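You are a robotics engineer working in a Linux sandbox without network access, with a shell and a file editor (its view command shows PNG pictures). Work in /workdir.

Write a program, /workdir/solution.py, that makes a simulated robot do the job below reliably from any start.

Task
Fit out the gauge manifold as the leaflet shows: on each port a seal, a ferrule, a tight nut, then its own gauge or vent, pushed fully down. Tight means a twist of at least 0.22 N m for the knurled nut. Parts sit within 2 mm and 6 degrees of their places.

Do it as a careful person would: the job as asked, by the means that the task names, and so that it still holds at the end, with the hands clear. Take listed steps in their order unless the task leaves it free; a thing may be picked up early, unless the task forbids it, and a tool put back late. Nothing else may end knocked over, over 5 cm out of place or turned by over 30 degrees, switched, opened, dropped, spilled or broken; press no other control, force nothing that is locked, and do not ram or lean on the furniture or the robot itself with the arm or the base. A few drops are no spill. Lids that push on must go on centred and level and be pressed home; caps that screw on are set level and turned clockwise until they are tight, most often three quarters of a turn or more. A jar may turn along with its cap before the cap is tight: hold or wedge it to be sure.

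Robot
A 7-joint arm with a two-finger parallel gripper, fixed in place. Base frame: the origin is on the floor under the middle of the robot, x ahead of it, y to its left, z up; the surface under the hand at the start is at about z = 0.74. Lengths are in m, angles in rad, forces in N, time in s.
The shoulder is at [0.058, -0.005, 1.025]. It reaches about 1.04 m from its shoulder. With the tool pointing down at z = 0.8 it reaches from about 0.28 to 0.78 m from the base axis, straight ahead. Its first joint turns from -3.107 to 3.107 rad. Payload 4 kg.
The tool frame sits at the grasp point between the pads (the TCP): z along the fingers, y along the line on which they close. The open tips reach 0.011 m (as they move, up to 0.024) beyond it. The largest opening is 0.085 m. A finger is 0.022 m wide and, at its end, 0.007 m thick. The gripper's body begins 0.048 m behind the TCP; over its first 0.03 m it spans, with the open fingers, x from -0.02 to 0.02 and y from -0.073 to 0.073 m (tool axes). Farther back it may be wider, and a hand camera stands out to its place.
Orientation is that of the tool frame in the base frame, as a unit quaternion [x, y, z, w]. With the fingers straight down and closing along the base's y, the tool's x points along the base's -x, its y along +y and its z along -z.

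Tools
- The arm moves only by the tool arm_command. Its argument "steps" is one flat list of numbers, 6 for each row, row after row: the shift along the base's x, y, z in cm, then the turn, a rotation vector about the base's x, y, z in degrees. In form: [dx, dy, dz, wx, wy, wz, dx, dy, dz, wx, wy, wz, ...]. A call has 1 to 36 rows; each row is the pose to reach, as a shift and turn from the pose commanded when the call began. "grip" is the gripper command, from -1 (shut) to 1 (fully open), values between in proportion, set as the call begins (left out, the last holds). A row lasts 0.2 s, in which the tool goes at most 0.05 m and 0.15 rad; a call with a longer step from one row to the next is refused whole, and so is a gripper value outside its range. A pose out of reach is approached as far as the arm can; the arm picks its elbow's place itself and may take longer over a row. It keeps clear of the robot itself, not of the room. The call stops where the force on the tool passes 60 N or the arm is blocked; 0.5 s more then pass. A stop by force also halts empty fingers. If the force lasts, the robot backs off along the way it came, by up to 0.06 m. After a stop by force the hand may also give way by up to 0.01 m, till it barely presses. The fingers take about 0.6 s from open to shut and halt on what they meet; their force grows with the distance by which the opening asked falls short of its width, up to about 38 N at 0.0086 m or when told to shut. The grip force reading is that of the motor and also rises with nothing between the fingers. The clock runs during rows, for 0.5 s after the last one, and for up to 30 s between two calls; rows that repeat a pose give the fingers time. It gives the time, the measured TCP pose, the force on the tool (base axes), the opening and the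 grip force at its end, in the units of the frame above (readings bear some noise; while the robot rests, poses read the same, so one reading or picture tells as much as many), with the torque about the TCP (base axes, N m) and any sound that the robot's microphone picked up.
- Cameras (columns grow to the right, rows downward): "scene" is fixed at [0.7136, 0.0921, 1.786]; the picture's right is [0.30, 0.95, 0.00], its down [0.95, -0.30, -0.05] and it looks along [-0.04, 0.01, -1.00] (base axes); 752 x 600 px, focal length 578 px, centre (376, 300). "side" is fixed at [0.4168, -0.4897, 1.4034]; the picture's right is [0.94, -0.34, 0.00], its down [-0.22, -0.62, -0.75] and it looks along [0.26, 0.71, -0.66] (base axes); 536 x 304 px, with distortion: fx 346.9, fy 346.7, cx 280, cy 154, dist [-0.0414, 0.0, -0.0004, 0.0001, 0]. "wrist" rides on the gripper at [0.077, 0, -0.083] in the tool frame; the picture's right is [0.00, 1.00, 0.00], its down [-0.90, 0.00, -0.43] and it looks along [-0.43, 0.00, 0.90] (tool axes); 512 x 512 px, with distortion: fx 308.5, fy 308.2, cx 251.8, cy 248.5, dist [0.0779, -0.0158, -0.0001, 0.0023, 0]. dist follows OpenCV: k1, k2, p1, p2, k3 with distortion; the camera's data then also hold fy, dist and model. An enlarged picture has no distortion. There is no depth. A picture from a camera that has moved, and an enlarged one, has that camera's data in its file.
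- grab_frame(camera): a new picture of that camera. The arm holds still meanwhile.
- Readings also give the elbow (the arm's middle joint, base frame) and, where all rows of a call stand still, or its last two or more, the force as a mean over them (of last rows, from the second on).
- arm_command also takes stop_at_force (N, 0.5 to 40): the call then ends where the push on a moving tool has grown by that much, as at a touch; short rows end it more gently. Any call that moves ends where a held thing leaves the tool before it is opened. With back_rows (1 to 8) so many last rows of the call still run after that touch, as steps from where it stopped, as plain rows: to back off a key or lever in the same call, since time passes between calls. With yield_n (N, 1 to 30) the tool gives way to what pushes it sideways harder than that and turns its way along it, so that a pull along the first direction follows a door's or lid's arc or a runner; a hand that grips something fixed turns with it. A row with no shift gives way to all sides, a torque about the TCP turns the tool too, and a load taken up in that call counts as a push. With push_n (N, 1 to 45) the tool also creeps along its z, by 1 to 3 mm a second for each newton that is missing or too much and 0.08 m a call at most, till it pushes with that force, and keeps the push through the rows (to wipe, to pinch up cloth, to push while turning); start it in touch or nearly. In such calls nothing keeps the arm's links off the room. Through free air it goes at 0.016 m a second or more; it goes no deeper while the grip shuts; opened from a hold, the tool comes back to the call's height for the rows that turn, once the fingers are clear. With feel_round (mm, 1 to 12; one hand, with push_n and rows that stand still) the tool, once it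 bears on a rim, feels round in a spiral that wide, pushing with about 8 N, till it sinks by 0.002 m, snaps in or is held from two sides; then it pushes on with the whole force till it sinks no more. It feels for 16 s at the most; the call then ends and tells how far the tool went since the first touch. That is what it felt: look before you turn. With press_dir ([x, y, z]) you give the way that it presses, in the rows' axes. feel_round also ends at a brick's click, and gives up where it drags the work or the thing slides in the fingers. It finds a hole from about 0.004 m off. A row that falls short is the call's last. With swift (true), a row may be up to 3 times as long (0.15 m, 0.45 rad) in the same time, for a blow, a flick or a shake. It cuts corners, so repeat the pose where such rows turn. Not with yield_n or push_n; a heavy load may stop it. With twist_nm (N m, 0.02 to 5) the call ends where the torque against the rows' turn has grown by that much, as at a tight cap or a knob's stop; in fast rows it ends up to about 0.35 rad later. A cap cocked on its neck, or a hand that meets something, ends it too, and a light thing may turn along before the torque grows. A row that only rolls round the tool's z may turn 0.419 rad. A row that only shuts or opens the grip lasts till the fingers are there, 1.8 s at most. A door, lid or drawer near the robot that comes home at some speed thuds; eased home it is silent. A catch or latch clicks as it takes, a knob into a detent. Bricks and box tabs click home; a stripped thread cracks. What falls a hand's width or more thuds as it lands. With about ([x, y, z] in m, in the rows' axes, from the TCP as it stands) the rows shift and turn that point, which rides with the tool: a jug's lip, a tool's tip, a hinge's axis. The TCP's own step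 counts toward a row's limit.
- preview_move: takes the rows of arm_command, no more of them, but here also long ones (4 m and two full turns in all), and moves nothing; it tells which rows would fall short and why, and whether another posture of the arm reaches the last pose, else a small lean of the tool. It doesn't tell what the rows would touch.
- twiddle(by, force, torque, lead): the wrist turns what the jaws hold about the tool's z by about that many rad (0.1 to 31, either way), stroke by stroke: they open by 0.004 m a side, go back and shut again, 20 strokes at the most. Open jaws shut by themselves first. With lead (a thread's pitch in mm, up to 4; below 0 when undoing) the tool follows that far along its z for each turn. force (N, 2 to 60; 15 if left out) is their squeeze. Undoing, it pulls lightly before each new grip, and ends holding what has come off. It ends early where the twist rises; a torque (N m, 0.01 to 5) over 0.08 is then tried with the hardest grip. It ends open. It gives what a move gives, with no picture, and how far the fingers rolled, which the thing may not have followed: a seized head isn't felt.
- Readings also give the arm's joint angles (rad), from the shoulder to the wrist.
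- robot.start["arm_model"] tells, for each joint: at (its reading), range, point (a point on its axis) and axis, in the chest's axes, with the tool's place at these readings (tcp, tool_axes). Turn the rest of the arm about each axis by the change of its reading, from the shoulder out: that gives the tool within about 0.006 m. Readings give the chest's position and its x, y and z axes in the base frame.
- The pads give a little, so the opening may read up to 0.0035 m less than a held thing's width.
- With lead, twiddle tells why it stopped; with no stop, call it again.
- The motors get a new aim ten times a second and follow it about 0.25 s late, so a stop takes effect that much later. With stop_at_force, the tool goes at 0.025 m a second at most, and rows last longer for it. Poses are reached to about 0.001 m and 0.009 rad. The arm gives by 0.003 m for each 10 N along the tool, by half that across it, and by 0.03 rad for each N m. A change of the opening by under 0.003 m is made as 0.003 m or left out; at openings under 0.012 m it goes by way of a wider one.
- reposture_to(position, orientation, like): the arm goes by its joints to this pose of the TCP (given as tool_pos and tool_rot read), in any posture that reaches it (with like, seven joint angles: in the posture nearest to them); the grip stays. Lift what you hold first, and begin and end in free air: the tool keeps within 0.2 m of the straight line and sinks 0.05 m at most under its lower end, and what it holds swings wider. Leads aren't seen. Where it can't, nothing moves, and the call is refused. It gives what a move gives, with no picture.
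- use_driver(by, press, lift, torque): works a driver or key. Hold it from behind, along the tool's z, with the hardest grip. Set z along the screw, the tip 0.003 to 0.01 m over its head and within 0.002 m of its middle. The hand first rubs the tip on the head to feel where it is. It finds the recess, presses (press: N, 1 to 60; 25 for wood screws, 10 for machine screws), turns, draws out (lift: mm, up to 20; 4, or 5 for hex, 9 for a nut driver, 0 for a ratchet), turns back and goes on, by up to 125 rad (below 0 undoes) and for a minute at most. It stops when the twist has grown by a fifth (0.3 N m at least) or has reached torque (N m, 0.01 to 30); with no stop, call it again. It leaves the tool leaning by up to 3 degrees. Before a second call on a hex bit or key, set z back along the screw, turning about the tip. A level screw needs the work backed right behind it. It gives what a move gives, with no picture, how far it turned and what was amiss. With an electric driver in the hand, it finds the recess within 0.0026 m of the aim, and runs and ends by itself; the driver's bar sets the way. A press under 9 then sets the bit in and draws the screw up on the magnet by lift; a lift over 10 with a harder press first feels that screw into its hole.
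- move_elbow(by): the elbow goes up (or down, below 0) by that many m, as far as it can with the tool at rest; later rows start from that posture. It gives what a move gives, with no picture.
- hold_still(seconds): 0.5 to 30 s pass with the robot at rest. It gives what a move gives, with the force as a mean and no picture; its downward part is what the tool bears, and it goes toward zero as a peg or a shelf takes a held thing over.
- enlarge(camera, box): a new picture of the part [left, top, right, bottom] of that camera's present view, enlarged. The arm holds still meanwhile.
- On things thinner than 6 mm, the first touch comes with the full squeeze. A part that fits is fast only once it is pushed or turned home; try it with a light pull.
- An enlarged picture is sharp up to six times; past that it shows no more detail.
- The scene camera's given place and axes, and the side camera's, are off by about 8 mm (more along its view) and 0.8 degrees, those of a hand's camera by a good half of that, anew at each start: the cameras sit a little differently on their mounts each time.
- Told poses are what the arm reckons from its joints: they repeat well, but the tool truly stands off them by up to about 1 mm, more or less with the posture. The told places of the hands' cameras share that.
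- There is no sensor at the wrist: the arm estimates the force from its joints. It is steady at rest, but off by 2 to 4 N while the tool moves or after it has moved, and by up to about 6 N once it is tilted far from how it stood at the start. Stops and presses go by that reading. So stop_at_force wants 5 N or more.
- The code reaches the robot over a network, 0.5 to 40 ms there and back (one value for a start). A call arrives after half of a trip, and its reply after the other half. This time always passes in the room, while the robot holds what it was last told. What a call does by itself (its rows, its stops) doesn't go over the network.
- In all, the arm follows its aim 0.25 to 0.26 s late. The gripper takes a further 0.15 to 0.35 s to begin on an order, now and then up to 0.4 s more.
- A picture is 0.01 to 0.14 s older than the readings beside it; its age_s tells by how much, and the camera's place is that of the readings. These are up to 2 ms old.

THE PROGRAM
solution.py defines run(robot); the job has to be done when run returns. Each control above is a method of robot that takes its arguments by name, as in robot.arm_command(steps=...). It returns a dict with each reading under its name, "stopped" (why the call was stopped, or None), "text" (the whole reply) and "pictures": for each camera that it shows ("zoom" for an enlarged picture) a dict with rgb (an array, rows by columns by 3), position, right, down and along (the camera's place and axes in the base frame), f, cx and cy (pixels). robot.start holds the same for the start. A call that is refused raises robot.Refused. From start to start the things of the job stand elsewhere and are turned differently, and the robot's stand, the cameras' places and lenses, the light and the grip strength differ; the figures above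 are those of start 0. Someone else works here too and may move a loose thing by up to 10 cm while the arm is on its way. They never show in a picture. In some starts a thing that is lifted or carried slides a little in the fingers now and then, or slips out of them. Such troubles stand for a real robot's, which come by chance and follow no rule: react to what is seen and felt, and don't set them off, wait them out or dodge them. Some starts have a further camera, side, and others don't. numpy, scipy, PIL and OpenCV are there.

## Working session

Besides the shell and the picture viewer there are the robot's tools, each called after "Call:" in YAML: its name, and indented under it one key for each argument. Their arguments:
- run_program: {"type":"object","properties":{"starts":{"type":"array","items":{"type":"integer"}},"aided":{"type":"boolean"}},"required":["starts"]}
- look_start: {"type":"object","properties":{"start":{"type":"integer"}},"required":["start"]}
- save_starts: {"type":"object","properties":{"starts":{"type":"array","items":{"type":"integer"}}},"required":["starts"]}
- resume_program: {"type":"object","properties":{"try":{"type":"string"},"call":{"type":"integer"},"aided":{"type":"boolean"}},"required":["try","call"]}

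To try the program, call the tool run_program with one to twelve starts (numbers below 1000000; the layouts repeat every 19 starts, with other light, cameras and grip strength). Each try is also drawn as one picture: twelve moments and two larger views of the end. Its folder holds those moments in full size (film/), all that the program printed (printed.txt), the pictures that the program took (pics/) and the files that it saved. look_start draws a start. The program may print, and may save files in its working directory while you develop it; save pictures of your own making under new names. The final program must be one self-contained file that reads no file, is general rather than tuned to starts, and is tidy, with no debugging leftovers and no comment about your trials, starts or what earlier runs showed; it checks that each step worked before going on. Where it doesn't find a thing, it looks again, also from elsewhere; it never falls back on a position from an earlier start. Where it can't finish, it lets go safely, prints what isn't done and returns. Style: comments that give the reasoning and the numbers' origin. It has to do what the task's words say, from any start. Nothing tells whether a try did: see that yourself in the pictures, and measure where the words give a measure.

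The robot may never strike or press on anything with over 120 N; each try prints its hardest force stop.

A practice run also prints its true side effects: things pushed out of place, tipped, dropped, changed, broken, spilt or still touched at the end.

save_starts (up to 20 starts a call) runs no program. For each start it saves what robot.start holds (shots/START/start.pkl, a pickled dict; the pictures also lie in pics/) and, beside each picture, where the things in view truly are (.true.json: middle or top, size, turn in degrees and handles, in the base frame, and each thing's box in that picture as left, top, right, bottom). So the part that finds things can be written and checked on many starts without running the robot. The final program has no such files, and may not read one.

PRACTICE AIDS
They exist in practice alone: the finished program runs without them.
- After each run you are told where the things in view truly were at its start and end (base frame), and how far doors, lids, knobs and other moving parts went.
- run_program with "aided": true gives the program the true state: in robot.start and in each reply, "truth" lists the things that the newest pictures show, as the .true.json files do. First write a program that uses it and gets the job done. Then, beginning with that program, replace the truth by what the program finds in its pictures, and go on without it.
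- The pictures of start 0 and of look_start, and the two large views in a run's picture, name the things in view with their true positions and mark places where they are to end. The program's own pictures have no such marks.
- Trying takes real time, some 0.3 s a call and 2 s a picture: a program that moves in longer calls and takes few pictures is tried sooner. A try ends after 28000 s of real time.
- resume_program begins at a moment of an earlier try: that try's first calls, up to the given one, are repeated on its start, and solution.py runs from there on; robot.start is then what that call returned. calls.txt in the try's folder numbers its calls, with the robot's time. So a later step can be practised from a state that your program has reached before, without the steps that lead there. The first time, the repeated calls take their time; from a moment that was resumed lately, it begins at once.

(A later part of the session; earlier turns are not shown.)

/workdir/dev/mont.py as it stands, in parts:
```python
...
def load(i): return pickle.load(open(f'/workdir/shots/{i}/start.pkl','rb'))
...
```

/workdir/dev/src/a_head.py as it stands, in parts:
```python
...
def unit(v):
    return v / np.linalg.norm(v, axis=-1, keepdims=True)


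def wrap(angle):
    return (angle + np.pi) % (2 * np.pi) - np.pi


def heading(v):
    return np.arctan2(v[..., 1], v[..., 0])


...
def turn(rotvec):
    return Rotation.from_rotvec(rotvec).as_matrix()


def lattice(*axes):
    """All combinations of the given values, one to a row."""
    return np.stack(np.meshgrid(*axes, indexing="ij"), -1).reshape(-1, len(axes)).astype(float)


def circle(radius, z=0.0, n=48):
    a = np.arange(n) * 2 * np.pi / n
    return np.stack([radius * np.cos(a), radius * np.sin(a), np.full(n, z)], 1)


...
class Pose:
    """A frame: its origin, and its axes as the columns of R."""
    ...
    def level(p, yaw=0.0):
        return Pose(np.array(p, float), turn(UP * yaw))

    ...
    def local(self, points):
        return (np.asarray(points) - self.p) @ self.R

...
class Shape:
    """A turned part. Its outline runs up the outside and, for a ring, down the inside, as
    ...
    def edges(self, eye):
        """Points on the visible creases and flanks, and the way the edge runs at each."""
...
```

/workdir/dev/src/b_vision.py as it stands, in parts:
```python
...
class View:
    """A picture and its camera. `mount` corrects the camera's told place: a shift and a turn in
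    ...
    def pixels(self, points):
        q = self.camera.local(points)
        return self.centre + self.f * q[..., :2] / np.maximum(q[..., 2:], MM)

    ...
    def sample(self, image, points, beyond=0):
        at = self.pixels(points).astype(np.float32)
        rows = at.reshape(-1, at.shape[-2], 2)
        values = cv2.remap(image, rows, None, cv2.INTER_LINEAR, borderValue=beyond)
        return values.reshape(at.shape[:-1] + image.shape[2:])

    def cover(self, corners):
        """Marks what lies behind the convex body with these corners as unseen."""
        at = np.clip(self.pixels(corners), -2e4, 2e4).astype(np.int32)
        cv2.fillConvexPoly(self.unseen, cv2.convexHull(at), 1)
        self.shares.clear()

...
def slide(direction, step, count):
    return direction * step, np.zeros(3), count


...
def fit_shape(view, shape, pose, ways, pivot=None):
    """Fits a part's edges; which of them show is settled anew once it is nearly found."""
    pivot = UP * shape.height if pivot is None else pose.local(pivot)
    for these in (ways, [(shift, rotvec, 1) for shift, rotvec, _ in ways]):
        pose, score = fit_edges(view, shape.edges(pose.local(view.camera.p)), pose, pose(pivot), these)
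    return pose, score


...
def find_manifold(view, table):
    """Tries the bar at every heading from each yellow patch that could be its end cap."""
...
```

```bash
cd /workdir; cat > dev/src/d_arm.py <<'E'

# --------------------------------------------------------------------------------------- arm

# From the arm's model: the shoulder on the first joint's axis, the two links, and the hand.
SHOULDER = np.array([0.06, 0.0, 1.025])
UPPER_ARM, FOREARM, HAND = 0.421, 0.314, 0.31
STRETCH = 0.722                # shoulder to wrist; 0.735 would be a straight elbow
FULL_OPENING = 0.085
CAMERA = np.array([0.077, 0.0, -0.083])
CAMERA_AXIS = np.array([-0.43, 0.0, 0.903])
FINGERS_DOWN = np.diag([1.0, -1.0, -1.0])


def attitude(yaw, tilt=0.0, lean=0.0):
    """Tool axes. `yaw` is the heading of the camera's side, `tilt` swings the fingers from
    straight down towards that side, and `lean` swings them along the line on which they close."""
    return Rotation.from_euler("ZYX", [yaw, -tilt, lean]).as_matrix() @ FINGERS_DOWN


def angles_of(R):
    return np.arctan2(R[1, 0], R[0, 0]), np.arcsin(np.clip(R[2, 0], -1, 1)), np.arctan2(-R[2, 1], -R[2, 2])


def bearing(point):
    return heading(point - SHOULDER)


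def joints_for(pose):
    """Joint angles with the elbow straight over the line from shoulder to wrist, or None."""
    wrist = pose.p - HAND * pose.axis - SHOULDER
    length, out = np.linalg.norm(wrist), np.hypot(*wrist[:2])
    if not 0.28 < length <= STRETCH or out < 0.2:
        return None
    lift = np.arctan2(out, wrist[2]) - np.arccos((UPPER_ARM**2 + length**2 - FOREARM**2) / (2 * UPPER_ARM * length))
    bend = np.arccos((length**2 - UPPER_ARM**2 - FOREARM**2) / (2 * UPPER_ARM * FOREARM))
    M = (turn(UP * heading(wrist)) @ turn(NORTH * (lift + bend))).T @ pose.R
    side = 1 if M[0, 2] >= 0 else -1
    roll, pitch = np.arctan2(side * M[1, 2], side * M[0, 2]), side * np.arccos(np.clip(M[2, 2], -1, 1))
    spin = wrap(np.arctan2(side * M[2, 1], -side * M[2, 0]) - np.pi)
    if abs(pitch) > 1.95 or abs(spin) > 2.85:   # the joints end at 2.04 and 3.05
        return None
    return [heading(wrist), lift, 0.0, bend, -roll, pitch, -spin]


def tip_length(width):
    """How far the tips stand beyond the TCP. The fingers swing on 57.5 mm links, and a touch on
    the table at a known opening gave the offset."""
    return np.sqrt(0.0575**2 - (width / 2 - 0.0055) ** 2) - 0.0337


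def finger_points(width, side):
    """A finger's pad and its joints in the tool's frame, as two convex bodies."""
    y, tip = width / 2 / MM, tip_length(width) / MM
    across = np.linspace(-11, 11, 5)
    pad = np.vstack([lattice(across, [y, y + 7], [tip]), lattice(across, [y + 13], tip - np.arange(6, 37, 6)),
                     lattice([-11, 11], [y], tip - np.arange(6, 37, 6))])
    joints = np.vstack([lattice([-14, 0, 14], [y + out], [tip - back])
                        for out, back in ((2, 38), (12, 37), (22, 38), (32, 47), (32, 58), (2, 58))])
    return pad * [1, side, 1] * MM, joints * [1, side, 1] * MM


def hand_spheres(width):
    """The whole hand as spheres in the tool's frame, measured in pictures of it."""
    links = lattice([-20, 20], [-1, 1], [0])[:, None] * [[1, 0, 0]] + lattice([0, 0], [-1, 1], [0])[:, None] * \
        np.array([[0, y, 0] for y in (7, 21, 35, 50, 62, 72)]) + [[0, 0, z] for z in (-48, -48, -44, -48, -54, -62)]
    points = np.vstack([*finger_points(width, 1), *finger_points(width, -1), links.reshape(-1, 3) * MM])
    bulk = np.array([(0, 0, -z, 39) for z in range(112, 290, 25)]          # body and wrist
                    + [(0, 0, -310, 56), (0, -52, -82, 22), (0, 52, -82, 22)]
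                    + [(80, 0, -100, 25), (50, 0, -115, 17), (52, -24, -152, 31), (52, 24, -152, 31)]) * MM  # cameras
    return np.vstack([points, bulk[:, :3]]), np.append(np.zeros(len(points)), bulk[:, 3])


def between(a, b, share):
    """A pose on the way from a to b. The wrist swings round the shoulder, which keeps it within
    reach, and the camera never passes the side of the robot, where the last joint has its stop."""
    def coordinates(pose):
        wrist = pose.p - HAND * pose.axis - SHOULDER
        yaw, tilt, lean = angles_of(pose.R)
        return np.array([heading(wrist), np.hypot(*wrist[:2]), pose.p[2], wrap(yaw - heading(wrist)), tilt, lean])

    swing_angle, out, z, yaw, tilt, lean = (1 - share) * coordinates(a) + share * coordinates(b)
    R = attitude(swing_angle + yaw, tilt, lean)
    p = SHOULDER + out * np.array([np.cos(swing_angle), np.sin(swing_angle), 0]) + HAND * R[:, 2]
    return Pose(np.array([p[0], p[1], z]), R)


def straight(a, b, share):
    rotvec = Rotation.from_matrix(b.R @ a.R.T).as_rotvec()
    return Pose(a.p + share * (b.p - a.p), turn(share * rotvec) @ a.R)


def rows_between(a, b, way, step=0.04):
    """Poses from a to b, at most `step` and 0.125 rad apart, with a gentle start and end."""
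    shares = np.linspace(0, 1, 25)
    poses = [way(a, b, share) for share in shares]
    rows = np.cumsum([0] + [max(np.linalg.norm(q.p - p.p) / step, 1e-6,
                                Rotation.from_matrix(q.R @ p.R.T).magnitude() / 0.125)
                            for p, q in zip(poses, poses[1:])])
    count = int(np.ceil(rows[-1]))
    paces = np.ones(count) if count < 2 else np.array([0.4, *np.ones(count - 1), 0.6 if count > 2 else 0.7])
    return [way(a, b, share) for share in np.interp(np.cumsum(paces) / paces.sum() * rows[-1], rows, shares)]


class Arm:
    """The robot's calls in terms of poses; keeps the latest readings and the camera's correction."""

    def __init__(self, robot):
        self.robot = robot
        self.mount = np.zeros(6)
        self.gain = None
        self.note(robot.start)

    def note(self, reply):
        self.reply = reply
        self.pose = Pose(np.array(reply["tool_pos"]), Rotation.from_quat(reply["tool_rot"]).as_matrix())
        self.width = reply["width"]
        return reply["stopped"]

    def steps(self, poses):
        return [float(x) for pose in poses for x in
                (*(pose.p - self.pose.p) * 100,
                 *Rotation.from_matrix(pose.R @ self.pose.R.T).as_rotvec(degrees=True))]

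    def follow(self, poses, **options):
        """Runs through the poses and rests at the last; gives the reason if it was stopped."""
        poses = poses + poses[-1:]
        for first in range(0, len(poses), 36):
            stopped = self.note(self.robot.arm_command(steps=self.steps(poses[first:first + 36]), **options))
            if stopped:
                return stopped

    def move(self, goal, step=0.04, **options):
        return self.follow(rows_between(self.pose, goal, straight, step), **options)

    def can_follow(self, poses):
        reply = self.robot.preview_move(steps=self.steps(poses))
        return "would fall short" not in reply["text"], reply

    @staticmethod
    def grip_value(width):
        return float(np.clip(2 * width / FULL_OPENING - 1, -1, 1))

    def grip(self, width):
        """Drives the fingers to this opening; gives the opening that they reach."""
        self.note(self.robot.arm_command(steps=[0] * 6, grip=self.grip_value(width)))
        return self.width

    def reposture(self, pose):
        self.note(self.robot.reposture_to(position=pose.p.tolist(), like=[float(q) for q in joints_for(pose)],
                                          orientation=Rotation.from_matrix(pose.R).as_quat().tolist()))

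    def look(self, at=None, half=None):
        """The hand camera's whole view, or the square of that half-width about a point."""
        u, v, size = 256, 256, 256
        if at is not None:
            seen = self.pose.local(at) - CAMERA
            depth = max(seen @ CAMERA_AXIS, 0.03)
            size = np.clip(308.5 * half / depth, 43, 256)   # sharp up to six times
            u = np.clip(252 + 308.5 * seen[1] / depth, size, 512 - size)
            v = np.clip(248 + 308.5 * (seen @ np.cross(CAMERA_AXIS, NORTH)) / depth, size, 512 - size)
        left, top = int(u - size), int(v - size)
        reply = self.robot.enlarge(camera="wrist", box=[left, top, left + int(2 * size), top + int(2 * size)])
        view = View(reply["pictures"]["zoom"], self.mount, None if at is None else self.gain)
        self.gain = view.gain
        for side in (-1, 1):
            for body in finger_points(self.width + 2 * MM, side):
                view.cover(self.pose(body))
        return view


def camera_pose(target, distance, yaw, tilt):
    """The tool's pose that has `target` in the middle of the hand camera's picture."""
    R = attitude(yaw, tilt)
    return Pose(target - R @ (CAMERA + distance * CAMERA_AXIS), R)

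E
cat > dev/src/rec.py <<'E'

# ---- development only: record every call
import pickle as _pk, time as _tm, traceback as _tb
class _Rec:
    def __init__(s, robot):
        s._r = robot; s.start = robot.start; s.Refused = robot.Refused; s.n = 0; s.t0=_tm.time()
        s.f = open('rec.pkl', 'wb'); s._put('start', {}, robot.start)
    def _put(s, name, kw, o):
        o = dict(o)
        if o.get('pictures'):
            o['pictures'] = {k: dict(p, rgb=cv2.imencode('.png', np.ascontiguousarray(p['rgb']))[1]) for k, p in o['pictures'].items()}
        _pk.dump((name, kw, o), s.f); s.f.flush()
    def __getattr__(s, name):
        fn = getattr(s._r, name)
        def call(**kw):
            s.n += 1
            try: o = fn(**kw)
            except s.Refused as e:
                s._put(name, kw, {'refused': str(e)}); raise
            s._put(name, kw, o); return o
        return call
_run = run
def run(robot):
    global REC
    REC = _Rec(robot)
    np.set_printoptions(precision=4, suppress=True, linewidth=200)
    _run(REC)
    print('calls', REC.n, 'wall %.0f' % (_tm.time() - REC.t0))
E
cat > dev/src/x1.py <<'E'
def run(robot):
    a=Arm(robot)
    m=find_manifold(View(robot.start['pictures']['scene']),0.74)
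    az=bearing(m.p) if m else 0
    home=Pose(SHOULDER*[1,1,0]+[0.45*np.cos(az),0.45*np.sin(az),1.1],attitude(az,25*DEG))
    a.reposture(home); print('home',np.array(joints_for(home)),a.reply['joint angles'],a.reply['stopped'])
    def go(p):
        s=a.follow(rows_between(a.pose,p,between)); print('go',np.array(joints_for(p) or 0).round(2),np.array(a.reply['joint angles']).round(2),(a.pose.p-p.p)*1000,s or '')
    go(camera_pose(m.p,0.5,az,32*DEG)); v=a.look(); m=find_manifold(v,0.74) or m
    for x in (-0.25,0.3):
        t=m([x,0,0]); go(camera_pose(t,0.46,bearing(t),36*DEG)); a.look()
    P=m(PORT_FEET)+UP*0.02
    for i,d,yaw,tilt in ((2,0.33,0,25),(2,0.2,0,25),(2,0.2,90,20),(1,0.2,-90,20),(1,0.21,-30,0),(0,0.2,30,45)):
        t=(P[i]+P[i+1])/2; go(camera_pose(t,d,bearing(t)+yaw*DEG,tilt*DEG))
        for k in (i,i+1): a.look(P[k],0.034)
    print(robot.preview_move(steps=[0,0,5,0,0,0])); print(robot.preview_move(steps=[0,0,5,0,0,0,40,0,5,0,0,0]))
E
cat > dev/build.sh <<'E'
#!/bin/bash
cd /workdir/dev/src; cat $(for n in "$@"; do echo $n.py; done) > ../../solution.py
E
chmod +x dev/build.sh; dev/build.sh a_head b_vision c_world d_arm x1 rec; python3 -c "
exec(open('solution.py').read())
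print(hand_spheres(0.04)[0][-40:-10]*1000, len(hand_spheres(0.04)[0]), tip_length(0.028),tip_length(0.085))
p=Pose(np.array([0.2964,-0.3512,1.0455]),Rotation.from_quat([0,1,0,0]).as_matrix()); print(joints_for(p), np.array(angles_of(attitude(0.3,0.4,0.1))))
"
```

```text
[[  14.          -22.          -36.05828903]
 [ -20.           -7.          -48.        ]
 [ -20.          -21.          -48.        ]
 [ -20.          -35.          -44.        ]
 [ -20.          -50.          -48.        ]
 [ -20.          -62.          -54.        ]
 [ -20.          -72.          -62.        ]
 [ -20.            7.          -48.        ]
 [ -20.           21.          -48.        ]
 [ -20.           35.          -44.        ]
 [ -20.           50.          -48.        ]
 [ -20.           62.          -54.        ]
 [ -20.           72.          -62.        ]
 [  20.           -7.          -48.        ]
 [  20.          -21.          -48.        ]
 [  20.          -35.          -44.        ]
 [  20.          -50.          -48.        ]
 [  20.          -62.          -54.        ]
 [  20.          -72.          -62.        ]
 [  20.            7.          -48.        ]
 [  20.           21.          -48.        ]
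 [  20.           35.          -44.        ]
 [  20.           50.          -48.        ]
 [  20.           62.          -54.        ]
 [  20.           72.          -62.        ]
 [   0.            0.         -112.        ]
 [   0.            0.         -137.        ]
 [   0.            0.         -162.        ]
 [   0.            0.         -187.        ]
 [   0.            0.         -212.        ]] 179 0.023168268832451724 0.010314202253363623
[np.float64(-0.9783388260936161), np.float64(0.2843337528613866), 0.0, np.float64(1.5230466300859928), np.float64(-0.0), np.float64(1.3342122706424138), np.float64(-2.1632538274961775)] [0.3 0.4 0.1]
```

Call:
run_program:
  starts: [1,2,3,9]

```text
start 1: the program ran to its end; ended at 36 s after 27 calls; force stops 0; side effects: none; picture: runs/016_start1/film.png
truly, at the start (base frame, m): rubber seal middle [0.644, -0.123, 0.757], turned -124.0 degrees; brass ferrule middle [0.633, 0.076, 0.745], turned -145.0 degrees; thermal gauge middle [0.671, 0.284, 0.794], turned 43.0 degrees; rubber seal middle [0.678, -0.073, 0.757], turned -124.0 degrees; brass ferrule middle [0.687, 0.142, 0.745], turned -100.0 degrees; thermocouple gauge middle [0.766, 0.567, 0.793], turned 91.0 degrees; rubber seal middle [0.595, -0.089, 0.757], turned -124.0 degrees; brass ferrule middle [0.452, 0.607, 0.745], turned 88.0 degrees; cold cathode gauge middle [0.625, 0.462, 0.795], turned -105.0 degrees; rubber seal middle [0.629, -0.039, 0.757], turned -124.0 degrees; brass ferrule middle [0.418, 0.119, 0.745], turned -125.0 degrees; vent fitting middle [0.402, 0.415, 0.786], turned 146.0 degrees; knurled nut middle [0.474, 0.449, 0.749], turned -63.0 degrees; knurled nut middle [0.496, 0.269, 0.749], turned -69.0 degrees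; knurled nut middle [0.459, -0.074, 0.749], turned -170.0 degrees; knurled nut middle [0.423, 0.013, 0.749], turned 77.0 degrees
truly, at the end (base frame, m): rubber seal middle [0.644, -0.123, 0.757], turned -124.0 degrees; brass ferrule middle [0.633, 0.076, 0.745], turned -145.0 degrees; thermal gauge middle [0.671, 0.284, 0.794], turned 43.0 degrees; rubber seal middle [0.678, -0.073, 0.757], turned -124.0 degrees; brass ferrule middle [0.687, 0.142, 0.745], turned -100.0 degrees; thermocouple gauge middle [0.766, 0.567, 0.793], turned 91.0 degrees; rubber seal middle [0.595, -0.089, 0.757], turned -124.0 degrees; brass ferrule middle [0.452, 0.607, 0.745], turned 88.0 degrees; cold cathode gauge middle [0.625, 0.462, 0.795], turned -105.0 degrees; rubber seal middle [0.629, -0.039, 0.757], turned -124.0 degrees; brass ferrule middle [0.418, 0.119, 0.745], turned -125.0 degrees; vent fitting middle [0.402, 0.415, 0.786], turned 146.0 degrees; knurled nut middle [0.474, 0.449, 0.749], turned -63.0 degrees; knurled nut middle [0.496, 0.269, 0.749], turned -69.0 degrees; knurled nut middle [0.459, -0.074, 0.749], turned -170.0 degrees; knurled nut middle [0.423, 0.013, 0.749], turned 77.0 degrees
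home [ 0.4853  0.0279  0.      1.751  -0.      0.9263 -0.    ] [0.3, 0.031, -0.188, 1.747, 0.007, 0.923, 0.0] None
go [ 0.49  0.01  0.    1.74  0.    0.83 -0.  ] [ 0.3   0.02 -0.19  1.73  0.01  0.83 -0.01] [0.4652 0.0828 0.3654] 
go [ 0.02 -0.12  0.    2.05 -0.    0.58 -0.  ] [ 0.06 -0.12  0.04  2.06  0.    0.58  0.  ] [-0.1831 -1.0741 -0.6055] 
go [ 0.82  0.45  0.    1.36  0.    0.71 -0.  ] [ 0.67  0.46 -0.25  1.35  0.2   0.72 -0.14] [-0.7746  1.6446  0.2945] 
go [ 0.58  0.4   0.    1.48 -0.    0.83 -0.  ] [ 0.44  0.4  -0.19  1.48  0.12  0.83 -0.08] [ 0.2482 -1.5466 -0.275 ] 
go [ 0.58  0.54  0.    1.71 -0.    0.46 -0.  ] [ 0.48  0.55 -0.14  1.7   0.17  0.46 -0.14] [0.1293 0.3272 0.1408] 
go [ 0.37  0.92  0.    0.91 -0.35  1.4   1.85] [ 0.1   1.04 -0.79  0.88  0.32  1.4   1.51] [0.6989 0.2558 0.5078] 
go [ 0.68  0.81  0.    1.12  0.35  1.3  -1.9 ] [ 0.85  0.83  0.36  1.13  0.09  1.26 -1.73] [-0.1819  0.4633  0.0078] 
go [ 0.45  0.78  0.    1.09 -0.    1.28 -0.51] [ 0.41  0.78 -0.08  1.08  0.06  1.28 -0.55] [ 0.0246 -0.1166 -0.33  ] 
go [-0.09  0.51  0.    2.19  1.46 -0.62 -0.66] [-0.76  0.75 -0.98  2.17  0.22 -0.04  0.73] [ 0.1446 -0.2984  0.2224] 
{'stopped': None, 'text': 'every row is in reach', 'every row is in reach': '', 'pictures': {}}
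{'stopped': None, 'text': 'would fall short: row 2 (row 2: joint 4 at its end (1 is at the shoulder); short by 0.016 m and 0.0 rad; no clear posture reaches the last pose from here; it does with the tool turned by [0.052, -0.227, -0.122] rad about the base axes)', 'would fall short': 'row 2 (row 2: joint 4 at its end (1 is at the shoulder); short by 0.016 m and 0.0 rad; no clear posture reaches the last pose from here; it does with the tool turned by [0.052, -0.227, -0.122] rad about the base axes)', 'pictures': {}}
calls 27 wall 34

start 2: the program ran to its end; ended at 36 s after 27 calls; force stops 0; side effects: none; picture: runs/016_start2/film.png
truly, at the start (base frame, m): rubber seal middle [0.702, -0.128, 0.757], turned -98.0 degrees; brass ferrule middle [0.422, 0.264, 0.745], turned 147.0 degrees; thermal gauge middle [0.691, 0.646, 0.794], turned 3.0 degrees; rubber seal middle [0.711, -0.069, 0.757], turned -98.0 degrees; brass ferrule middle [0.572, -0.065, 0.745], turned 161.0 degrees; thermocouple gauge middle [0.518, 0.265, 0.793], turned 33.0 degrees; rubber seal middle [0.643, -0.12, 0.757], turned -98.0 degrees; brass ferrule middle [0.468, 0.203, 0.745], turned 25.0 degrees; cold cathode gauge middle [0.809, 0.632, 0.795], turned 105.0 degrees; rubber seal middle [0.651, -0.06, 0.757], turned -98.0 degrees; brass ferrule middle [0.553, 0.412, 0.745], turned 172.0 degrees; vent fitting middle [0.542, 0.216, 0.754], turned 111.0 degrees; knurled nut middle [0.58, 0.026, 0.749], turned 101.0 degrees; knurled nut middle [0.726, 0.014, 0.749], turned 23.0 degrees; knurled nut middle [0.495, 0.12, 0.749], turned 173.0 degrees; knurled nut middle [0.542, -0.195, 0.749], turned 93.0 degrees
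truly, at the end (base frame, m): rubber seal middle [0.702, -0.128, 0.757], turned -98.0 degrees; brass ferrule middle [0.422, 0.264, 0.745], turned 147.0 degrees; thermal gauge middle [0.691, 0.646, 0.794], turned 3.0 degrees; rubber seal middle [0.711, -0.069, 0.757], turned -98.0 degrees; brass ferrule middle [0.572, -0.065, 0.745], turned 161.0 degrees; thermocouple gauge middle [0.518, 0.265, 0.793], turned 33.0 degrees; rubber seal middle [0.643, -0.12, 0.757], turned -98.0 degrees; brass ferrule middle [0.468, 0.203, 0.745], turned 25.0 degrees; cold cathode gauge middle [0.809, 0.632, 0.795], turned 105.0 degrees; brass ferrule middle [0.553, 0.412, 0.745], turned 172.0 degrees; vent fitting middle [0.542, 0.216, 0.754], turned 111.0 degrees; knurled nut middle [0.58, 0.026, 0.749], turned 101.0 degrees; knurled nut middle [0.726, 0.014, 0.749], turned 23.0 degrees; knurled nut middle [0.495, 0.12, 0.749], turned 173.0 degrees; knurled nut middle [0.542, -0.195, 0.749], turned 93.0 degrees; seal board middle [0.677, -0.094, 0.747], turned -98.0 degrees
home [ 0.3315  0.0279  0.      1.751  -0.      0.9263 -0.    ] [0.389, 0.026, 0.065, 1.754, -0.007, 0.925, 0.007] None
go [ 0.33  0.12  0.    1.62  0.    0.84 -0.  ] [ 0.39  0.12  0.06  1.62 -0.01  0.84  0.01] [0.1027 0.1199 0.8654] 
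go [-0.08  0.02  0.    1.93  0.    0.57 -0.  ] [ 0.15  0.01  0.24  1.94 -0.03  0.57  0.03] [-0.5836 -0.4692 -0.2055] 
go [ 0.72  0.44  0.    1.37  0.    0.7  -0.  ] [ 0.67  0.45 -0.08  1.36  0.06  0.7  -0.04] [ 0.3157  0.6356 -0.8055] 
go [ 0.45  0.44  0.    1.42  0.    0.85 -0.  ] [ 0.44  0.43 -0.01  1.42  0.01  0.84 -0.  ] [-0.3863 -0.663   0.125 ] 
go [ 0.45  0.57  0.    1.65 -0.    0.49 -0.  ] [ 0.45  0.57 -0.01  1.64  0.02  0.49 -0.01] [ 0.0587  0.898  -0.1592] 
go [ 0.25  0.97  0.    0.8  -0.34  1.46  1.83] [ 0.06  1.05 -0.63  0.76  0.19  1.45  1.59] [ 0.4898 -0.4123  0.8078] 
go [ 0.55  0.88  0.    0.98  0.35  1.37 -1.87] [ 0.73  0.9   0.45  1.    0.    1.33 -1.67] [-0.062   0.058  -0.0922] 
go [ 0.33  0.85  0.    0.94 -0.    1.35 -0.51] [ 0.35  0.85  0.05  0.94 -0.04  1.35 -0.49] [-0.2478 -0.3325 -0.43  ] 
go [-0.18  0.55  0.    2.08  1.51 -0.59 -0.76] [-0.81  0.78 -0.94  2.06  0.06  0.01  0.88] [-0.5489  0.1258  0.3224] 
{'stopped': None, 'text': 'every row is in reach', 'every row is in reach': '', 'pictures': {}}
{'stopped': None, 'text': 'would fall short: row 2 (row 2: joint 4 at its end (1 is at the shoulder); short by 0.047 m and 0.0 rad; no clear posture reaches the last pose from here; it does with the tool turned by [0.052, -0.454, -0.262] rad about the base axes)', 'would fall short': 'row 2 (row 2: joint 4 at its end (1 is at the shoulder); short by 0.047 m and 0.0 rad; no clear posture reaches the last pose from here; it does with the tool turned by [0.052, -0.454, -0.262] rad about the base axes)', 'pictures': {}}
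calls 27 wall 35

start 3: the program ran to its end; ended at 32 s after 27 calls; force stops 0; side effects: none; picture: runs/016_start3/film.png
truly, at the start (base frame, m): rubber seal middle [0.357, -0.568, 0.757], turned -114.0 degrees; brass ferrule middle [0.44, -0.596, 0.745], turned -49.0 degrees; thermal gauge middle [0.844, -0.1, 0.794], turned 40.0 degrees; rubber seal middle [0.381, -0.514, 0.757], turned -114.0 degrees; brass ferrule middle [0.663, -0.26, 0.745], turned -14.0 degrees; thermocouple gauge middle [0.506, -0.257, 0.793], turned -128.0 degrees; rubber seal middle [0.302, -0.544, 0.757], turned -114.0 degrees; brass ferrule middle [0.503, -0.17, 0.745], turned 84.0 degrees; cold cathode gauge middle [0.614, -0.118, 0.795], turned -138.0 degrees; rubber seal middle [0.326, -0.489, 0.757], turned -114.0 degrees; brass ferrule middle [0.677, 0.014, 0.745], turned 135.0 degrees; vent fitting middle [0.6, -0.395, 0.786], turned -26.0 degrees; knurled nut middle [0.475, -0.321, 0.749], turned 120.0 degrees; knurled nut middle [0.403, -0.253, 0.749], turned -31.0 degrees; knurled nut middle [0.344, -0.369, 0.749], turned 110.0 degrees; knurled nut middle [0.256, -0.398, 0.749], turned -4.0 degrees
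truly, at the end (base frame, m): rubber seal middle [0.357, -0.568, 0.757], turned -114.0 degrees; brass ferrule middle [0.44, -0.596, 0.745], turned -49.0 degrees; thermal gauge middle [0.844, -0.1, 0.794], turned 40.0 degrees; brass ferrule middle [0.663, -0.26, 0.745], turned -14.0 degrees; thermocouple gauge middle [0.506, -0.257, 0.793], turned -128.0 degrees; rubber seal middle [0.302, -0.544, 0.757], turned -114.0 degrees; brass ferrule middle [0.503, -0.17, 0.745], turned 84.0 degrees; cold cathode gauge middle [0.614, -0.118, 0.795], turned -138.0 degrees; rubber seal middle [0.326, -0.489, 0.757], turned -114.0 degrees; brass ferrule middle [0.677, 0.014, 0.745], turned 135.0 degrees; vent fitting middle [0.6, -0.395, 0.786], turned -26.0 degrees; knurled nut middle [0.475, -0.321, 0.749], turned 120.0 degrees; knurled nut middle [0.403, -0.253, 0.749], turned -31.0 degrees; knurled nut middle [0.344, -0.369, 0.749], turned 110.0 degrees; knurled nut middle [0.256, -0.398, 0.749], turned -4.0 degrees; seal board middle [0.342, -0.529, 0.747], turned -114.0 degrees
home [-0.7089  0.0279  0.      1.751  -0.      0.9263 -0.    ] [-0.899, 0.037, -0.195, 1.742, 0.012, 0.93, -0.012] None
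go [-0.71  0.11  0.    1.64  0.    0.84 -0.  ] [-0.88  0.11 -0.19  1.64  0.04  0.83 -0.03] [-0.0455 -0.3283 -0.1346] 
go [-1.09  0.11  0.    1.83 -0.    0.58 -0.  ] [-1.09  0.11  0.01  1.83 -0.03  0.58  0.03] [-0.364  -0.0438 -0.1055] 
go [-0.23  0.28  0.    1.61 -0.    0.62 -0.  ] [-0.46  0.3  -0.3   1.61  0.19  0.62 -0.15] [ 0.3923 -0.0612 -0.4055] 
go [-0.55  0.36  0.    1.54  0.    0.81 -0.  ] [-0.71  0.37 -0.22  1.52  0.13  0.83 -0.11] [ 0.039  -0.2552  0.425 ] 
go [-0.55  0.51  0.    1.77  0.    0.43 -0.  ] [-0.66  0.52 -0.16  1.77  0.19  0.43 -0.16] [-0.0627  0.2983  0.4408] 
go [-0.76  0.87  0.    1.   -0.35  1.36  1.87] [-1.08  1.01 -0.86  0.98  0.35  1.35  1.48] [-0.6784 -0.5097  0.1078] 
go [-0.46  0.84  0.    1.07  0.35  1.32 -1.89] [-0.34  0.84  0.28  1.09  0.14  1.29 -1.76] [ 0.509   0.7494 -0.1922] 
go [-0.69  0.81  0.    1.04 -0.    1.3  -0.51] [-0.74  0.81 -0.1   1.04  0.08  1.29 -0.56] [ 0.2323 -0.7318  0.17  ] 
go [-1.2   0.55  0.    2.08  1.52 -0.59 -0.77] [-1.83  0.79 -0.94  2.05  0.27  0.02  0.67] [0.056  0.58   0.0224] 
{'stopped': None, 'text': 'every row is in reach', 'every row is in reach': '', 'pictures': {}}
{'stopped': None, 'text': 'every row is in reach', 'every row is in reach': '', 'pictures': {}}
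calls 27 wall 31

start 9: the program ran to its end; ended at 36 s after 27 calls; force stops 0; side effects: none; picture: runs/016_start9/film.png
truly, at the start (base frame, m): rubber seal middle [0.732, -0.23, 0.757], turned -77.0 degrees; brass ferrule middle [0.6, 0.011, 0.745], turned -89.0 degrees; thermal gauge middle [0.693, 0.35, 0.794], turned -173.0 degrees; rubber seal middle [0.719, -0.171, 0.757], turned -77.0 degrees; brass ferrule middle [0.754, 0.297, 0.745], turned 123.0 degrees; thermocouple gauge middle [0.493, 0.288, 0.793], turned -170.0 degrees; rubber seal middle [0.674, -0.243, 0.757], turned -77.0 degrees; brass ferrule middle [0.768, 0.156, 0.745], turned -41.0 degrees; cold cathode gauge middle [0.869, 0.441, 0.795], turned -90.0 degrees; rubber seal middle [0.66, -0.185, 0.757], turned -77.0 degrees; brass ferrule middle [0.631, 0.287, 0.745], turned -85.0 degrees; vent fitting middle [0.599, 0.372, 0.786], turned 10.0 degrees; knurled nut middle [0.546, 0.016, 0.749], turned 11.0 degrees; knurled nut middle [0.507, -0.142, 0.749], turned 40.0 degrees; knurled nut middle [0.562, -0.058, 0.749], turned 20.0 degrees; knurled nut middle [0.755, -0.064, 0.749], turned -35.0 degrees
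truly, at the end (base frame, m): rubber seal middle [0.732, -0.23, 0.757], turned -77.0 degrees; brass ferrule middle [0.6, 0.011, 0.745], turned -89.0 degrees; thermal gauge middle [0.693, 0.35, 0.794], turned -173.0 degrees; rubber seal middle [0.719, -0.171, 0.757], turned -77.0 degrees; brass ferrule middle [0.754, 0.297, 0.745], turned 123.0 degrees; thermocouple gauge middle [0.493, 0.288, 0.793], turned -170.0 degrees; rubber seal middle [0.674, -0.243, 0.757], turned -77.0 degrees; brass ferrule middle [0.768, 0.156, 0.745], turned -41.0 degrees; cold cathode gauge middle [0.869, 0.441, 0.795], turned -90.0 degrees; rubber seal middle [0.66, -0.185, 0.757], turned -77.0 degrees; brass ferrule middle [0.631, 0.287, 0.745], turned -85.0 degrees; vent fitting middle [0.599, 0.372, 0.786], turned 10.0 degrees; knurled nut middle [0.546, 0.016, 0.749], turned 11.0 degrees; knurled nut middle [0.507, -0.142, 0.749], turned 40.0 degrees; knurled nut middle [0.562, -0.058, 0.749], turned 20.0 degrees; knurled nut middle [0.755, -0.064, 0.749], turned -35.0 degrees
home [ 0.1603  0.0279  0.      1.751  -0.      0.9263 -0.    ] [0.375, 0.023, 0.225, 1.756, -0.01, 0.927, 0.014] None
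go [ 0.16  0.21  0.    1.52 -0.    0.86 -0.  ] [ 0.34  0.2   0.23  1.53 -0.08  0.86  0.07] [ 0.0007 -0.5251 -0.4346] 
go [-0.21  0.16  0.    1.77  0.    0.59 -0.  ] [ 0.09  0.16  0.36  1.77 -0.14  0.6   0.13] [-0.4921 -0.7076  0.7945] 
go [ 0.59  0.41  0.    1.43  0.    0.68 -0.  ] [ 0.64  0.41  0.08  1.42 -0.05  0.69  0.03] [ 0.3636  1.4845 -0.1055] 
go [ 0.3   0.47  0.    1.37 -0.    0.87 -0.  ] [ 0.38  0.46  0.14  1.38 -0.11  0.86  0.09] [-0.4001 -0.7405 -0.575 ] 
go [ 0.3   0.6   0.    1.6  -0.    0.51 -0.  ] [ 0.39  0.6   0.13  1.6  -0.15  0.52  0.12] [ 0.2038  0.2723 -0.0592] 
go [ 0.1   1.01  0.    0.7  -0.34  1.5   1.8 ] [-0.03  1.05 -0.45  0.69  0.04  1.47  1.66] [ 0.4964 -0.4769  0.7078] 
go [ 0.38  0.95  0.    0.83  0.34  1.44 -1.83] [ 0.57  0.97  0.54  0.86 -0.1   1.4  -1.61] [-0.1114  0.8118  0.0078] 
go [ 0.17  0.93  0.    0.78 -0.    1.43 -0.51] [ 0.23  0.92  0.16  0.8  -0.13  1.43 -0.45] [-0.3419 -0.3134 -0.03  ] 
go [-0.3   0.6   0.    1.96 -1.55  0.57  2.25] [-0.87  0.8  -0.87  1.95 -0.13  0.06  1.04] [-0.0094 -0.2765  0.3224] 
{'stopped': None, 'text': 'every row is in reach', 'every row is in reach': '', 'pictures': {}}
{'stopped': None, 'text': 'would fall short: row 2 (row 2: joint 4 at its end (1 is at the shoulder); short by 0.076 m and 0.0 rad; no clear posture reaches the last pose from here)', 'would fall short': 'row 2 (row 2: joint 4 at its end (1 is at the shoulder); short by 0.076 m and 0.0 rad; no clear posture reaches the last pose from here)', 'pictures': {}}
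calls 27 wall 35
```

```bash
cd /workdir; cat > dev/lib.py <<'E'
import sys,json,time,pickle,glob,os
def src(*names): return ''.join(open('/workdir/dev/src/%s.py'%n).read() for n in names)
import numpy as np, cv2
np.set_printoptions(precision=3,suppress=True,linewidth=200)
def recs(d):
    out=[]; f=open(f'/workdir/runs/{d}/rec.pkl','rb')
    while True:
        try: n,kw,o=pickle.load(f)
        except EOFError: break
        for p in (o.get('pictures') or {}).values(): p['rgb']=cv2.imdecode(p['rgb'],1)
        out.append((n,kw,o))
    return out
def truth(i): return json.load(open(f'/workdir/shots/{i%19}/pics/000_scene.true.json'))['things']
def dots(im,v,P,col=(0,0,255),r=1):
    for u in v.pixels(P): cv2.circle(im,(int(round(u[0])),int(round(u[1]))),r,col,-1) if r else cv2.rectangle(im,(int(round(u[0])),int(round(u[1]))),(int(round(u[0])),int(round(u[1]))),col)
def bgr(v): return v.rgb[:,:,::-1].copy()
def sheet(ims,cols,size=None,out='/workdir/v/a.png'):
    if size: ims=[cv2.resize(i,(size,size),interpolation=cv2.INTER_AREA) for i in ims]
    ims=list(ims)
    while len(ims)%cols: ims.append(ims[0]*0)
    cv2.imwrite(out,np.vstack([np.hstack(ims[i:i+cols]) for i in range(0,len(ims),cols)]))
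PAL=np.array([(142,130,68),(255,255,255),(0,0,0),(0,220,255),(0,0,255),(255,0,0),(0,200,0),(255,0,255),(90,90,90)],np.uint8)
E
cat > dev/t3.py <<'E'
import sys; sys.path.insert(0,'dev')
from lib import *
exec(src('a_head','b_vision','c_world','d_arm'))
ims=[]; CAL={}
for d in sys.argv[1:]:
    R=recs(d); pics=[o['pictures']['zoom'] for n,k,o in R if n=='enlarge']
    m=find_manifold(View(pics[0]),0.74); feet=m(PORT_FEET); obs=[]
    t0=time.time()
    for pic,k in zip(pics[3:],[2,3,2,3,2,3,1,2,1,2,0,1]):
        v=View(pic,gain=np.ones(3)); ray=unit(feet[k]+UP*.02-v.camera.p); a=unit(np.cross(ray,v.camera.R[:,0])); b=np.cross(ray,a)
        p,s=fit_shape(v,PORT,Pose.level(feet[k]),[slide(a,0.5*MM,34),slide(b,0.5*MM,34),slide(ray,4*MM,4)])
        obs.append((k,v,p.p+UP*0.02,np.array([a,b,ray]),s))
        im=bgr(v); dots(im,v,p(PORT.edges(p.local(v.camera.p))[0])); ims.append(im)
    def res(x):
        M=Pose(x[:3],turn(x[3:6]))
        return np.array([B@((v.told*M)(v.told.local(p))-x[6+3*k:9+3*k]) for k,v,p,B,s in obs])
    x=least_squares(lambda x:np.r_[(res(x)/[.3*MM,.3*MM,3*MM]).ravel(),x[:3]/.005,x[3:6]/.008],np.r_[np.zeros(6),(feet+UP*.02).ravel()],x_scale=1e-3,loss='soft_l1').x
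    P=x[6:].reshape(4,3); CAL[d]=x
    print(d,'%.1fs'%(time.time()-t0),x[:6]*1000,'\n',P*1000,np.linalg.norm(np.diff(P,axis=0),axis=1)*1000); print(np.c_[res(x)*1000,[o[4] for o in obs]].T.round(2))
pickle.dump(CAL,open('dev/cal.pkl','wb'))
sheet(ims[:24],6,256)
E
python3 dev/t3.py 016_start{1,2,3,9}
```

```text
016_start1 11.2s [ 6.595 -1.157  8.559 -2.44   1.182 -0.768] 
 [[585.85  139.378 818.003]
 [586.252 219.862 816.404]
 [586.275 300.038 816.844]
 [586.275 379.964 818.306]] [80.501 80.177 79.939]
[[ 0.02 -0.06 -0.18 -0.08 -0.01  0.09  0.12  0.07  0.02 -0.07  0.    0.06]
 [-0.05  0.05  0.08  0.03  0.05  0.15  0.01 -0.08  0.02 -0.12 -0.   -0.14]
 [-1.45  0.07 -1.38  0.18 -0.93 -0.05 -1.91 -1.02 -1.96 -1.78  0.   -2.09]
 [ 6.56  6.19  6.12  5.6   4.97  6.12  7.32  5.11  3.04  3.58  6.26  4.55]]
016_start2 10.2s [-1.356  0.753  9.073 -1.613 -4.096  1.127] 
 [[634.952  89.659 816.465]
 [634.966 169.271 815.949]
 [634.875 249.141 815.412]
 [634.803 328.985 816.352]] [79.613 79.872 79.85 ]
[[ 0.02 -0.02  0.03  0.04  0.2   0.05 -0.06 -0.12 -0.11  0.02  0.   -0.04]
 [ 0.06 -0.11  0.32  0.17 -0.19 -0.02 -0.18 -0.06  0.1  -0.04  0.    0.  ]
 [-1.04  0.43 -1.23  0.48 -1.26  0.09 -0.74 -0.75 -0.91 -0.42  0.   -0.69]
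 [ 6.46  5.96  5.98  5.35  4.33  5.49  7.04  4.82  2.87  3.44  6.03  4.3 ]]
016_start3 10.5s [-1.66  -0.99   5.594 -2.238  1.013 -3.803] 
 [[ 442.293 -454.432  816.232]
 [ 498.744 -398.345  815.824]
 [ 554.964 -341.834  816.057]
 [ 611.18  -285.292  815.793]] [79.578 79.712 79.733]
[[ 0.02 -0.05  0.08  0.07 -0.12 -0.11  0.02 -0.08  0.06  0.02  0.    0.07]
 [-0.01  0.04 -0.06 -0.16 -0.   -0.02  0.07  0.09  0.03  0.05 -0.   -0.05]
 [-0.2  -0.28 -0.07 -0.51 -0.25 -0.45 -0.65 -0.32 -1.11 -0.63 -0.   -0.84]
 [ 6.03  5.43  5.7   5.11  4.27  5.06  6.26  4.46  3.01  3.97  5.38  4.37]]
016_start9 12.4s [ 1.342  2.031  2.62   2.533 12.981  1.438] 
 [[685.442 -10.474 819.719]
 [685.751  70.999 816.566]
 [685.862 151.232 818.992]
 [685.589 232.416 809.604]] [81.534 80.27  81.726]
[[ -0.04   0.04  -0.31  -0.22  -0.01   0.31   0.12   0.08   0.11  -0.17   0.     0.06]
 [  0.11  -0.05  -0.21   0.6    0.15   0.16  -0.05  -0.62   0.15   0.04   0.    -0.7 ]
 [ -0.91  11.6   -1.04 -10.84  -1.23   2.98  -2.44  -0.43  -3.3   -1.54  -0.    -3.71]
 [  5.9    4.95   5.51   5.24   4.27   4.76   5.62   4.81   3.08   3.43   5.72   4.49]]
```

View /workdir/v/a.png

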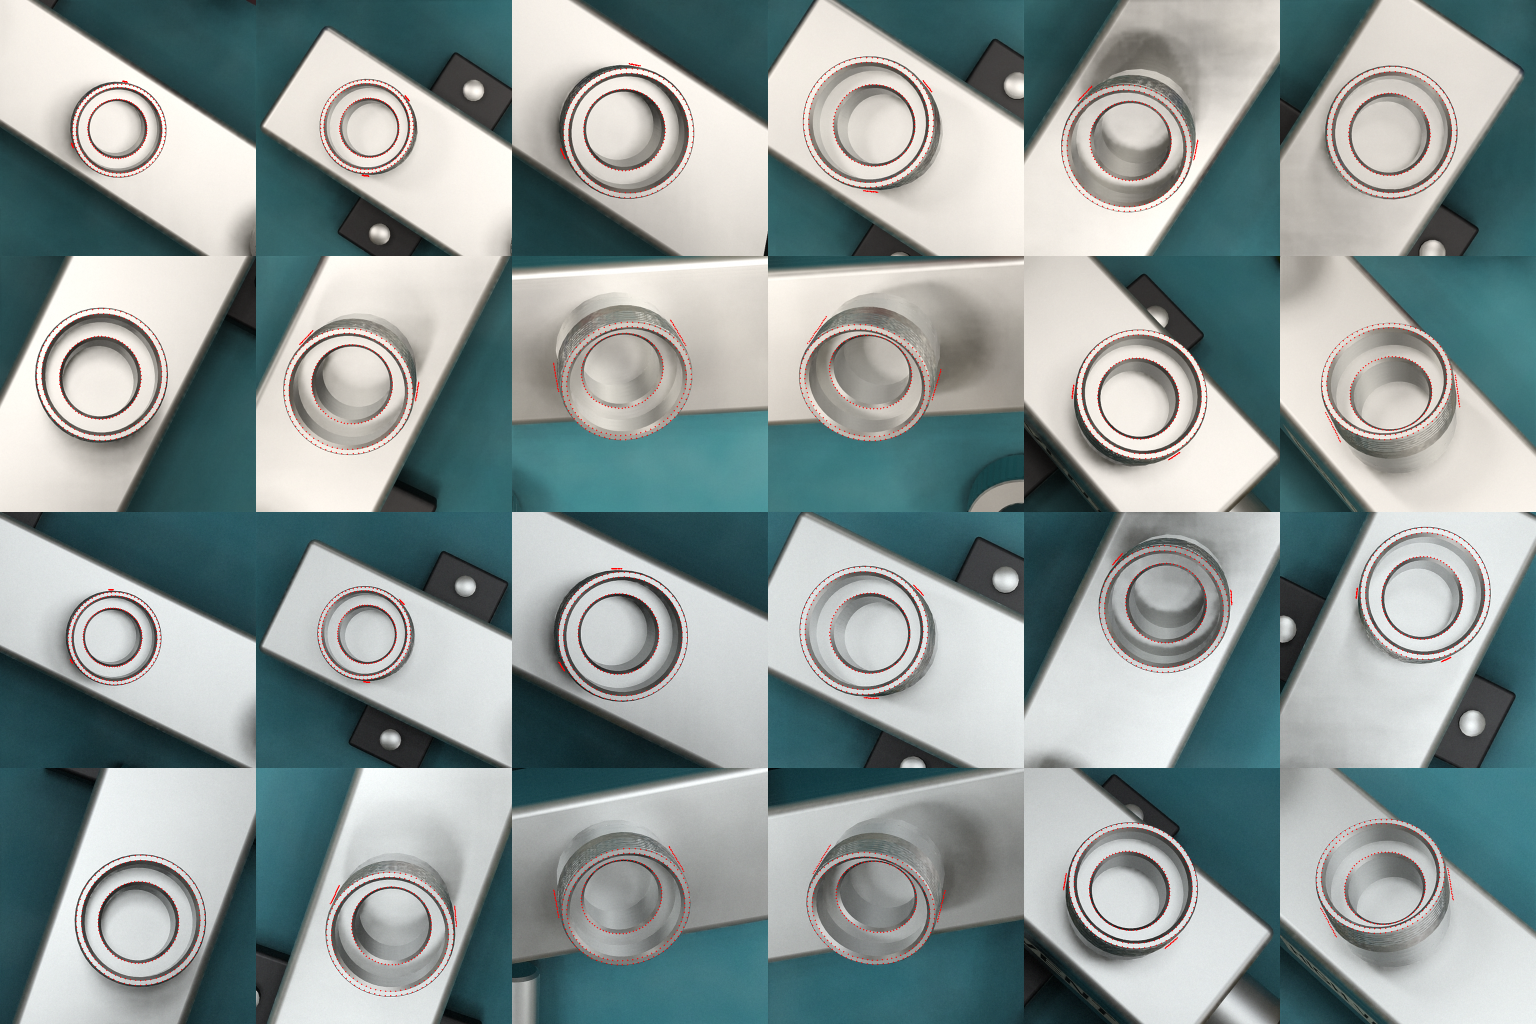

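```bash
cd /workdir; cat > dev/t3.py <<'E'
import sys; sys.path.insert(0,'dev')
from lib import *
exec(src('a_head','b_vision','c_world','d_arm'))
PORT=Shape("port", [(16.9, 12, WHITE), (16.9, 19.2, WHITE), (16.1, 20, WHITE), (14.9, 20, WHITE),
                      (14.2, 19.3, WHITE), (14.2, 13, WHITE), (10, 13, WHITE), (10, 0, WHITE),(15,0,WHITE),(15,9,WHITE)],
             creases=[(16.1, 20), (14.9, 20), (14.2,19.3),(10.5, 13)])
ims=[]; CAL={}; PR=[]
for d in sys.argv[1:]:
    R=recs(d); pics=[o['pictures']['zoom'] for n,k,o in R if n=='enlarge']
    m=find_manifold(View(pics[0]),0.74); x=np.r_[np.zeros(6),m.p,m.yaw]
    t0=time.time()
    for it,(step,n,nd) in enumerate([(.6*MM,28,2),(.3*MM,4,0)]):
        obs=[]; feet=Pose.level(x[6:9],x[9])(PORT_FEET)
        for pic,k in zip(pics[3:],[2,3,2,3,2,3,1,2,1,2,0,1]):
            v=View(pic,x[:6],gain=np.ones(3)); ray=unit(feet[k]+UP*.02-v.camera.p); a=unit(np.cross(ray,v.camera.R[:,0])); b=np.cross(ray,a)
            p,s=fit_shape(v,PORT,Pose.level(feet[k]),[slide(a,step,n),slide(b,step,n)]+([slide(ray,6*MM,nd)] if nd else []))
            obs.append((k,v,v.camera.local(p.p+UP*0.02),np.array([a,b,ray]),s))
        def res(x):
            M=Pose(x[:3],turn(x[3:6])); P=Pose.level(x[6:9],x[9])(PORT_FEET)+UP*.02
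            return np.array([B@((v.told*M)(q)-P[k]) for k,v,q,B,s in obs])
        sol=least_squares(lambda x:np.r_[(res(x)[:,:2]/.0002).ravel(),x[:3]/.005,x[3:6]/.008],x,x_scale=1e-3,loss='soft_l1'); x=sol.x
        print(d,'%.1fs'%(time.time()-t0),(x*1000).round(2))
    print(np.c_[res(x)[:,:2]*1000,[o[4] for o in obs]].T.round(2), np.sqrt(np.diag(np.linalg.inv(sol.jac.T@sol.jac)))*1000)
    CAL[d]=x; feet=Pose.level(x[6:9],x[9])(PORT_FEET)
    rs=np.arange(9,18,0.1)
    for k,v,q,B,s in obs[2:]:
        c=v.camera(q); g=v.rgb.astype(np.float32).mean(2)
        PR.append([np.abs(np.gradient(np.array([v.sample(g,c+circle(r*MM,z*MM,180)) for r in rs]),axis=0)).mean(1) for z in (0,-0.7,-6.5,-7,-7.5)])
PR=np.mean(PR,0)
for p,z in zip(PR,(0,-0.7,-6.5,-7,-7.5)): print(z,[(round(rs[i],1),round(float(p[i]),1)) for i in range(1,len(rs)-1) if p[i]>max(p[i-1],p[i+1],1.5)])
pickle.dump(CAL,open('dev/cal.pkl','wb'))
E
python3 dev/t3.py 016_start{1,2,3,9} | sed 's/np.float64//g'
```

```text
016_start1 4.9s [   6.44   -1.52    9.37   -3.79    1.8    -0.48  586.27  260.03  740.17 1571.05]
016_start1 5.3s [   6.48   -1.56    9.39   -3.91    1.73   -0.57  586.28  260.02  740.17 1570.99]
[[ 0.04 -0.07 -0.32 -0.3  -0.06  0.04  0.01 -0.    0.06  0.11  0.21  0.09]
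 [-0.05  0.05  0.13  0.19  0.04  0.06  0.03 -0.04 -0.01 -0.01 -0.2  -0.25]
 [ 6.59  6.2   5.83  5.68  4.85  5.47  6.41  5.18  3.15  3.9   6.29  4.7 ]] [0.301 0.433 0.514 1.79  1.389 2.481 0.101 0.089 0.357 1.919]
016_start2 4.9s [  -1.16    0.96    8.03   -1.05   -4.99    0.28  634.88  209.2   740.   1571.9 ]
016_start2 5.3s [  -1.13    1.01    8.11   -0.88   -5.1     0.22  634.87  209.25  739.93 1571.94]
[[ 0.01  0.03  0.12  0.13  0.4   0.15 -0.08 -0.03 -0.13 -0.15 -0.11 -0.17]
 [ 0.03 -0.07  0.16  0.18 -0.24 -0.07 -0.19 -0.1  -0.01 -0.02  0.15  0.19]
 [ 6.5   5.9   5.8   5.33  3.75  5.39  5.79  4.96  2.9   3.67  5.91  4.38]] [0.319 0.359 0.511 1.533 1.442 2.418 0.116 0.113 0.389 1.587]
016_start3 5.8s [  -1.1    -1.01    4.59   -2.05   -1.18   -3.11  526.77 -370.15  740.11  787.02]
016_start3 6.2s [  -1.12   -1.01    4.65   -1.99   -1.12   -3.04  526.79 -370.14  740.07  786.95]
[[-0.01  0.01  0.11  0.15  0.03 -0.02  0.01 -0.03 -0.11 -0.01  0.01 -0.16]
 [ 0.01 -0.03 -0.38 -0.42 -0.03 -0.02 -0.02 -0.02  0.06  0.13  0.44  0.15]
 [ 6.07  5.4   5.71  5.06  3.92  5.11  5.38  4.6   3.16  4.09  5.46  4.45]] [0.316 0.362 0.521 1.552 1.364 2.121 0.096 0.09  0.342 1.588]
016_start9 5.6s [   0.86    1.54    4.67    1.02   14.86    7.51  685.66  111.23  740.88 1570.35]
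016_start9 6.0s [   0.82    1.51    4.72    0.84   14.89    7.38  685.67  111.22  740.84 1570.47]
[[ 0.01 -0.04 -0.46 -0.42 -0.02 -0.01  0.22  0.01 -0.02  0.17  0.2   0.03]
 [-0.01  0.02 -0.12 -0.01  0.32  0.24 -0.04 -0.14  0.36  0.24 -1.24 -1.35]
 [ 6.02  5.53  5.41  5.28  4.1   5.08  5.94  5.02  3.37  3.68  5.78  4.5 ]] [0.362 0.636 0.572 2.628 1.437 3.556 0.136 0.113 0.421 3.077]
0 [((9.6), 6.0), ((10.2), 6.3), ((10.8), 6.9), ((11.4), 5.3), ((12.3), 3.3), ((13.1), 3.1), ((14.2), 17.5), ((15.0), 35.9), ((16.2), 36.2), ((16.5), 22.5), ((17.6), 2.7)]
-0.7 [((9.2), 5.0), ((9.7), 6.4), ((10.1), 6.8), ((10.8), 7.4), ((11.3), 5.6), ((12.2), 3.3), ((13.1), 3.3), ((14.2), 27.6), ((15.1), 19.8), ((16.3), 22.0), ((16.7), 25.7)]
-6.5 [((10.0), 11.3), ((10.6), 28.3), ((11.9), 2.7), ((12.2), 2.7), ((14.0), 11.4), ((15.0), 7.7), ((15.7), 8.1), ((16.2), 9.3), ((16.8), 12.7)]
-7 [((9.9), 13.9), ((10.6), 40.0), ((11.7), 2.6), ((12.1), 2.6), ((13.6), 6.5), ((14.1), 12.5), ((15.0), 7.4), ((15.2), 7.3), ((15.6), 7.7), ((16.2), 8.9), ((16.8), 12.0)]
-7.5 [((9.9), 19.4), ((10.6), 40.8), ((11.5), 2.4), ((11.9), 2.5), ((13.6), 6.4), ((14.2), 11.9), ((15.5), 7.5), ((16.2), 8.4), ((16.8), 11.7)]
```

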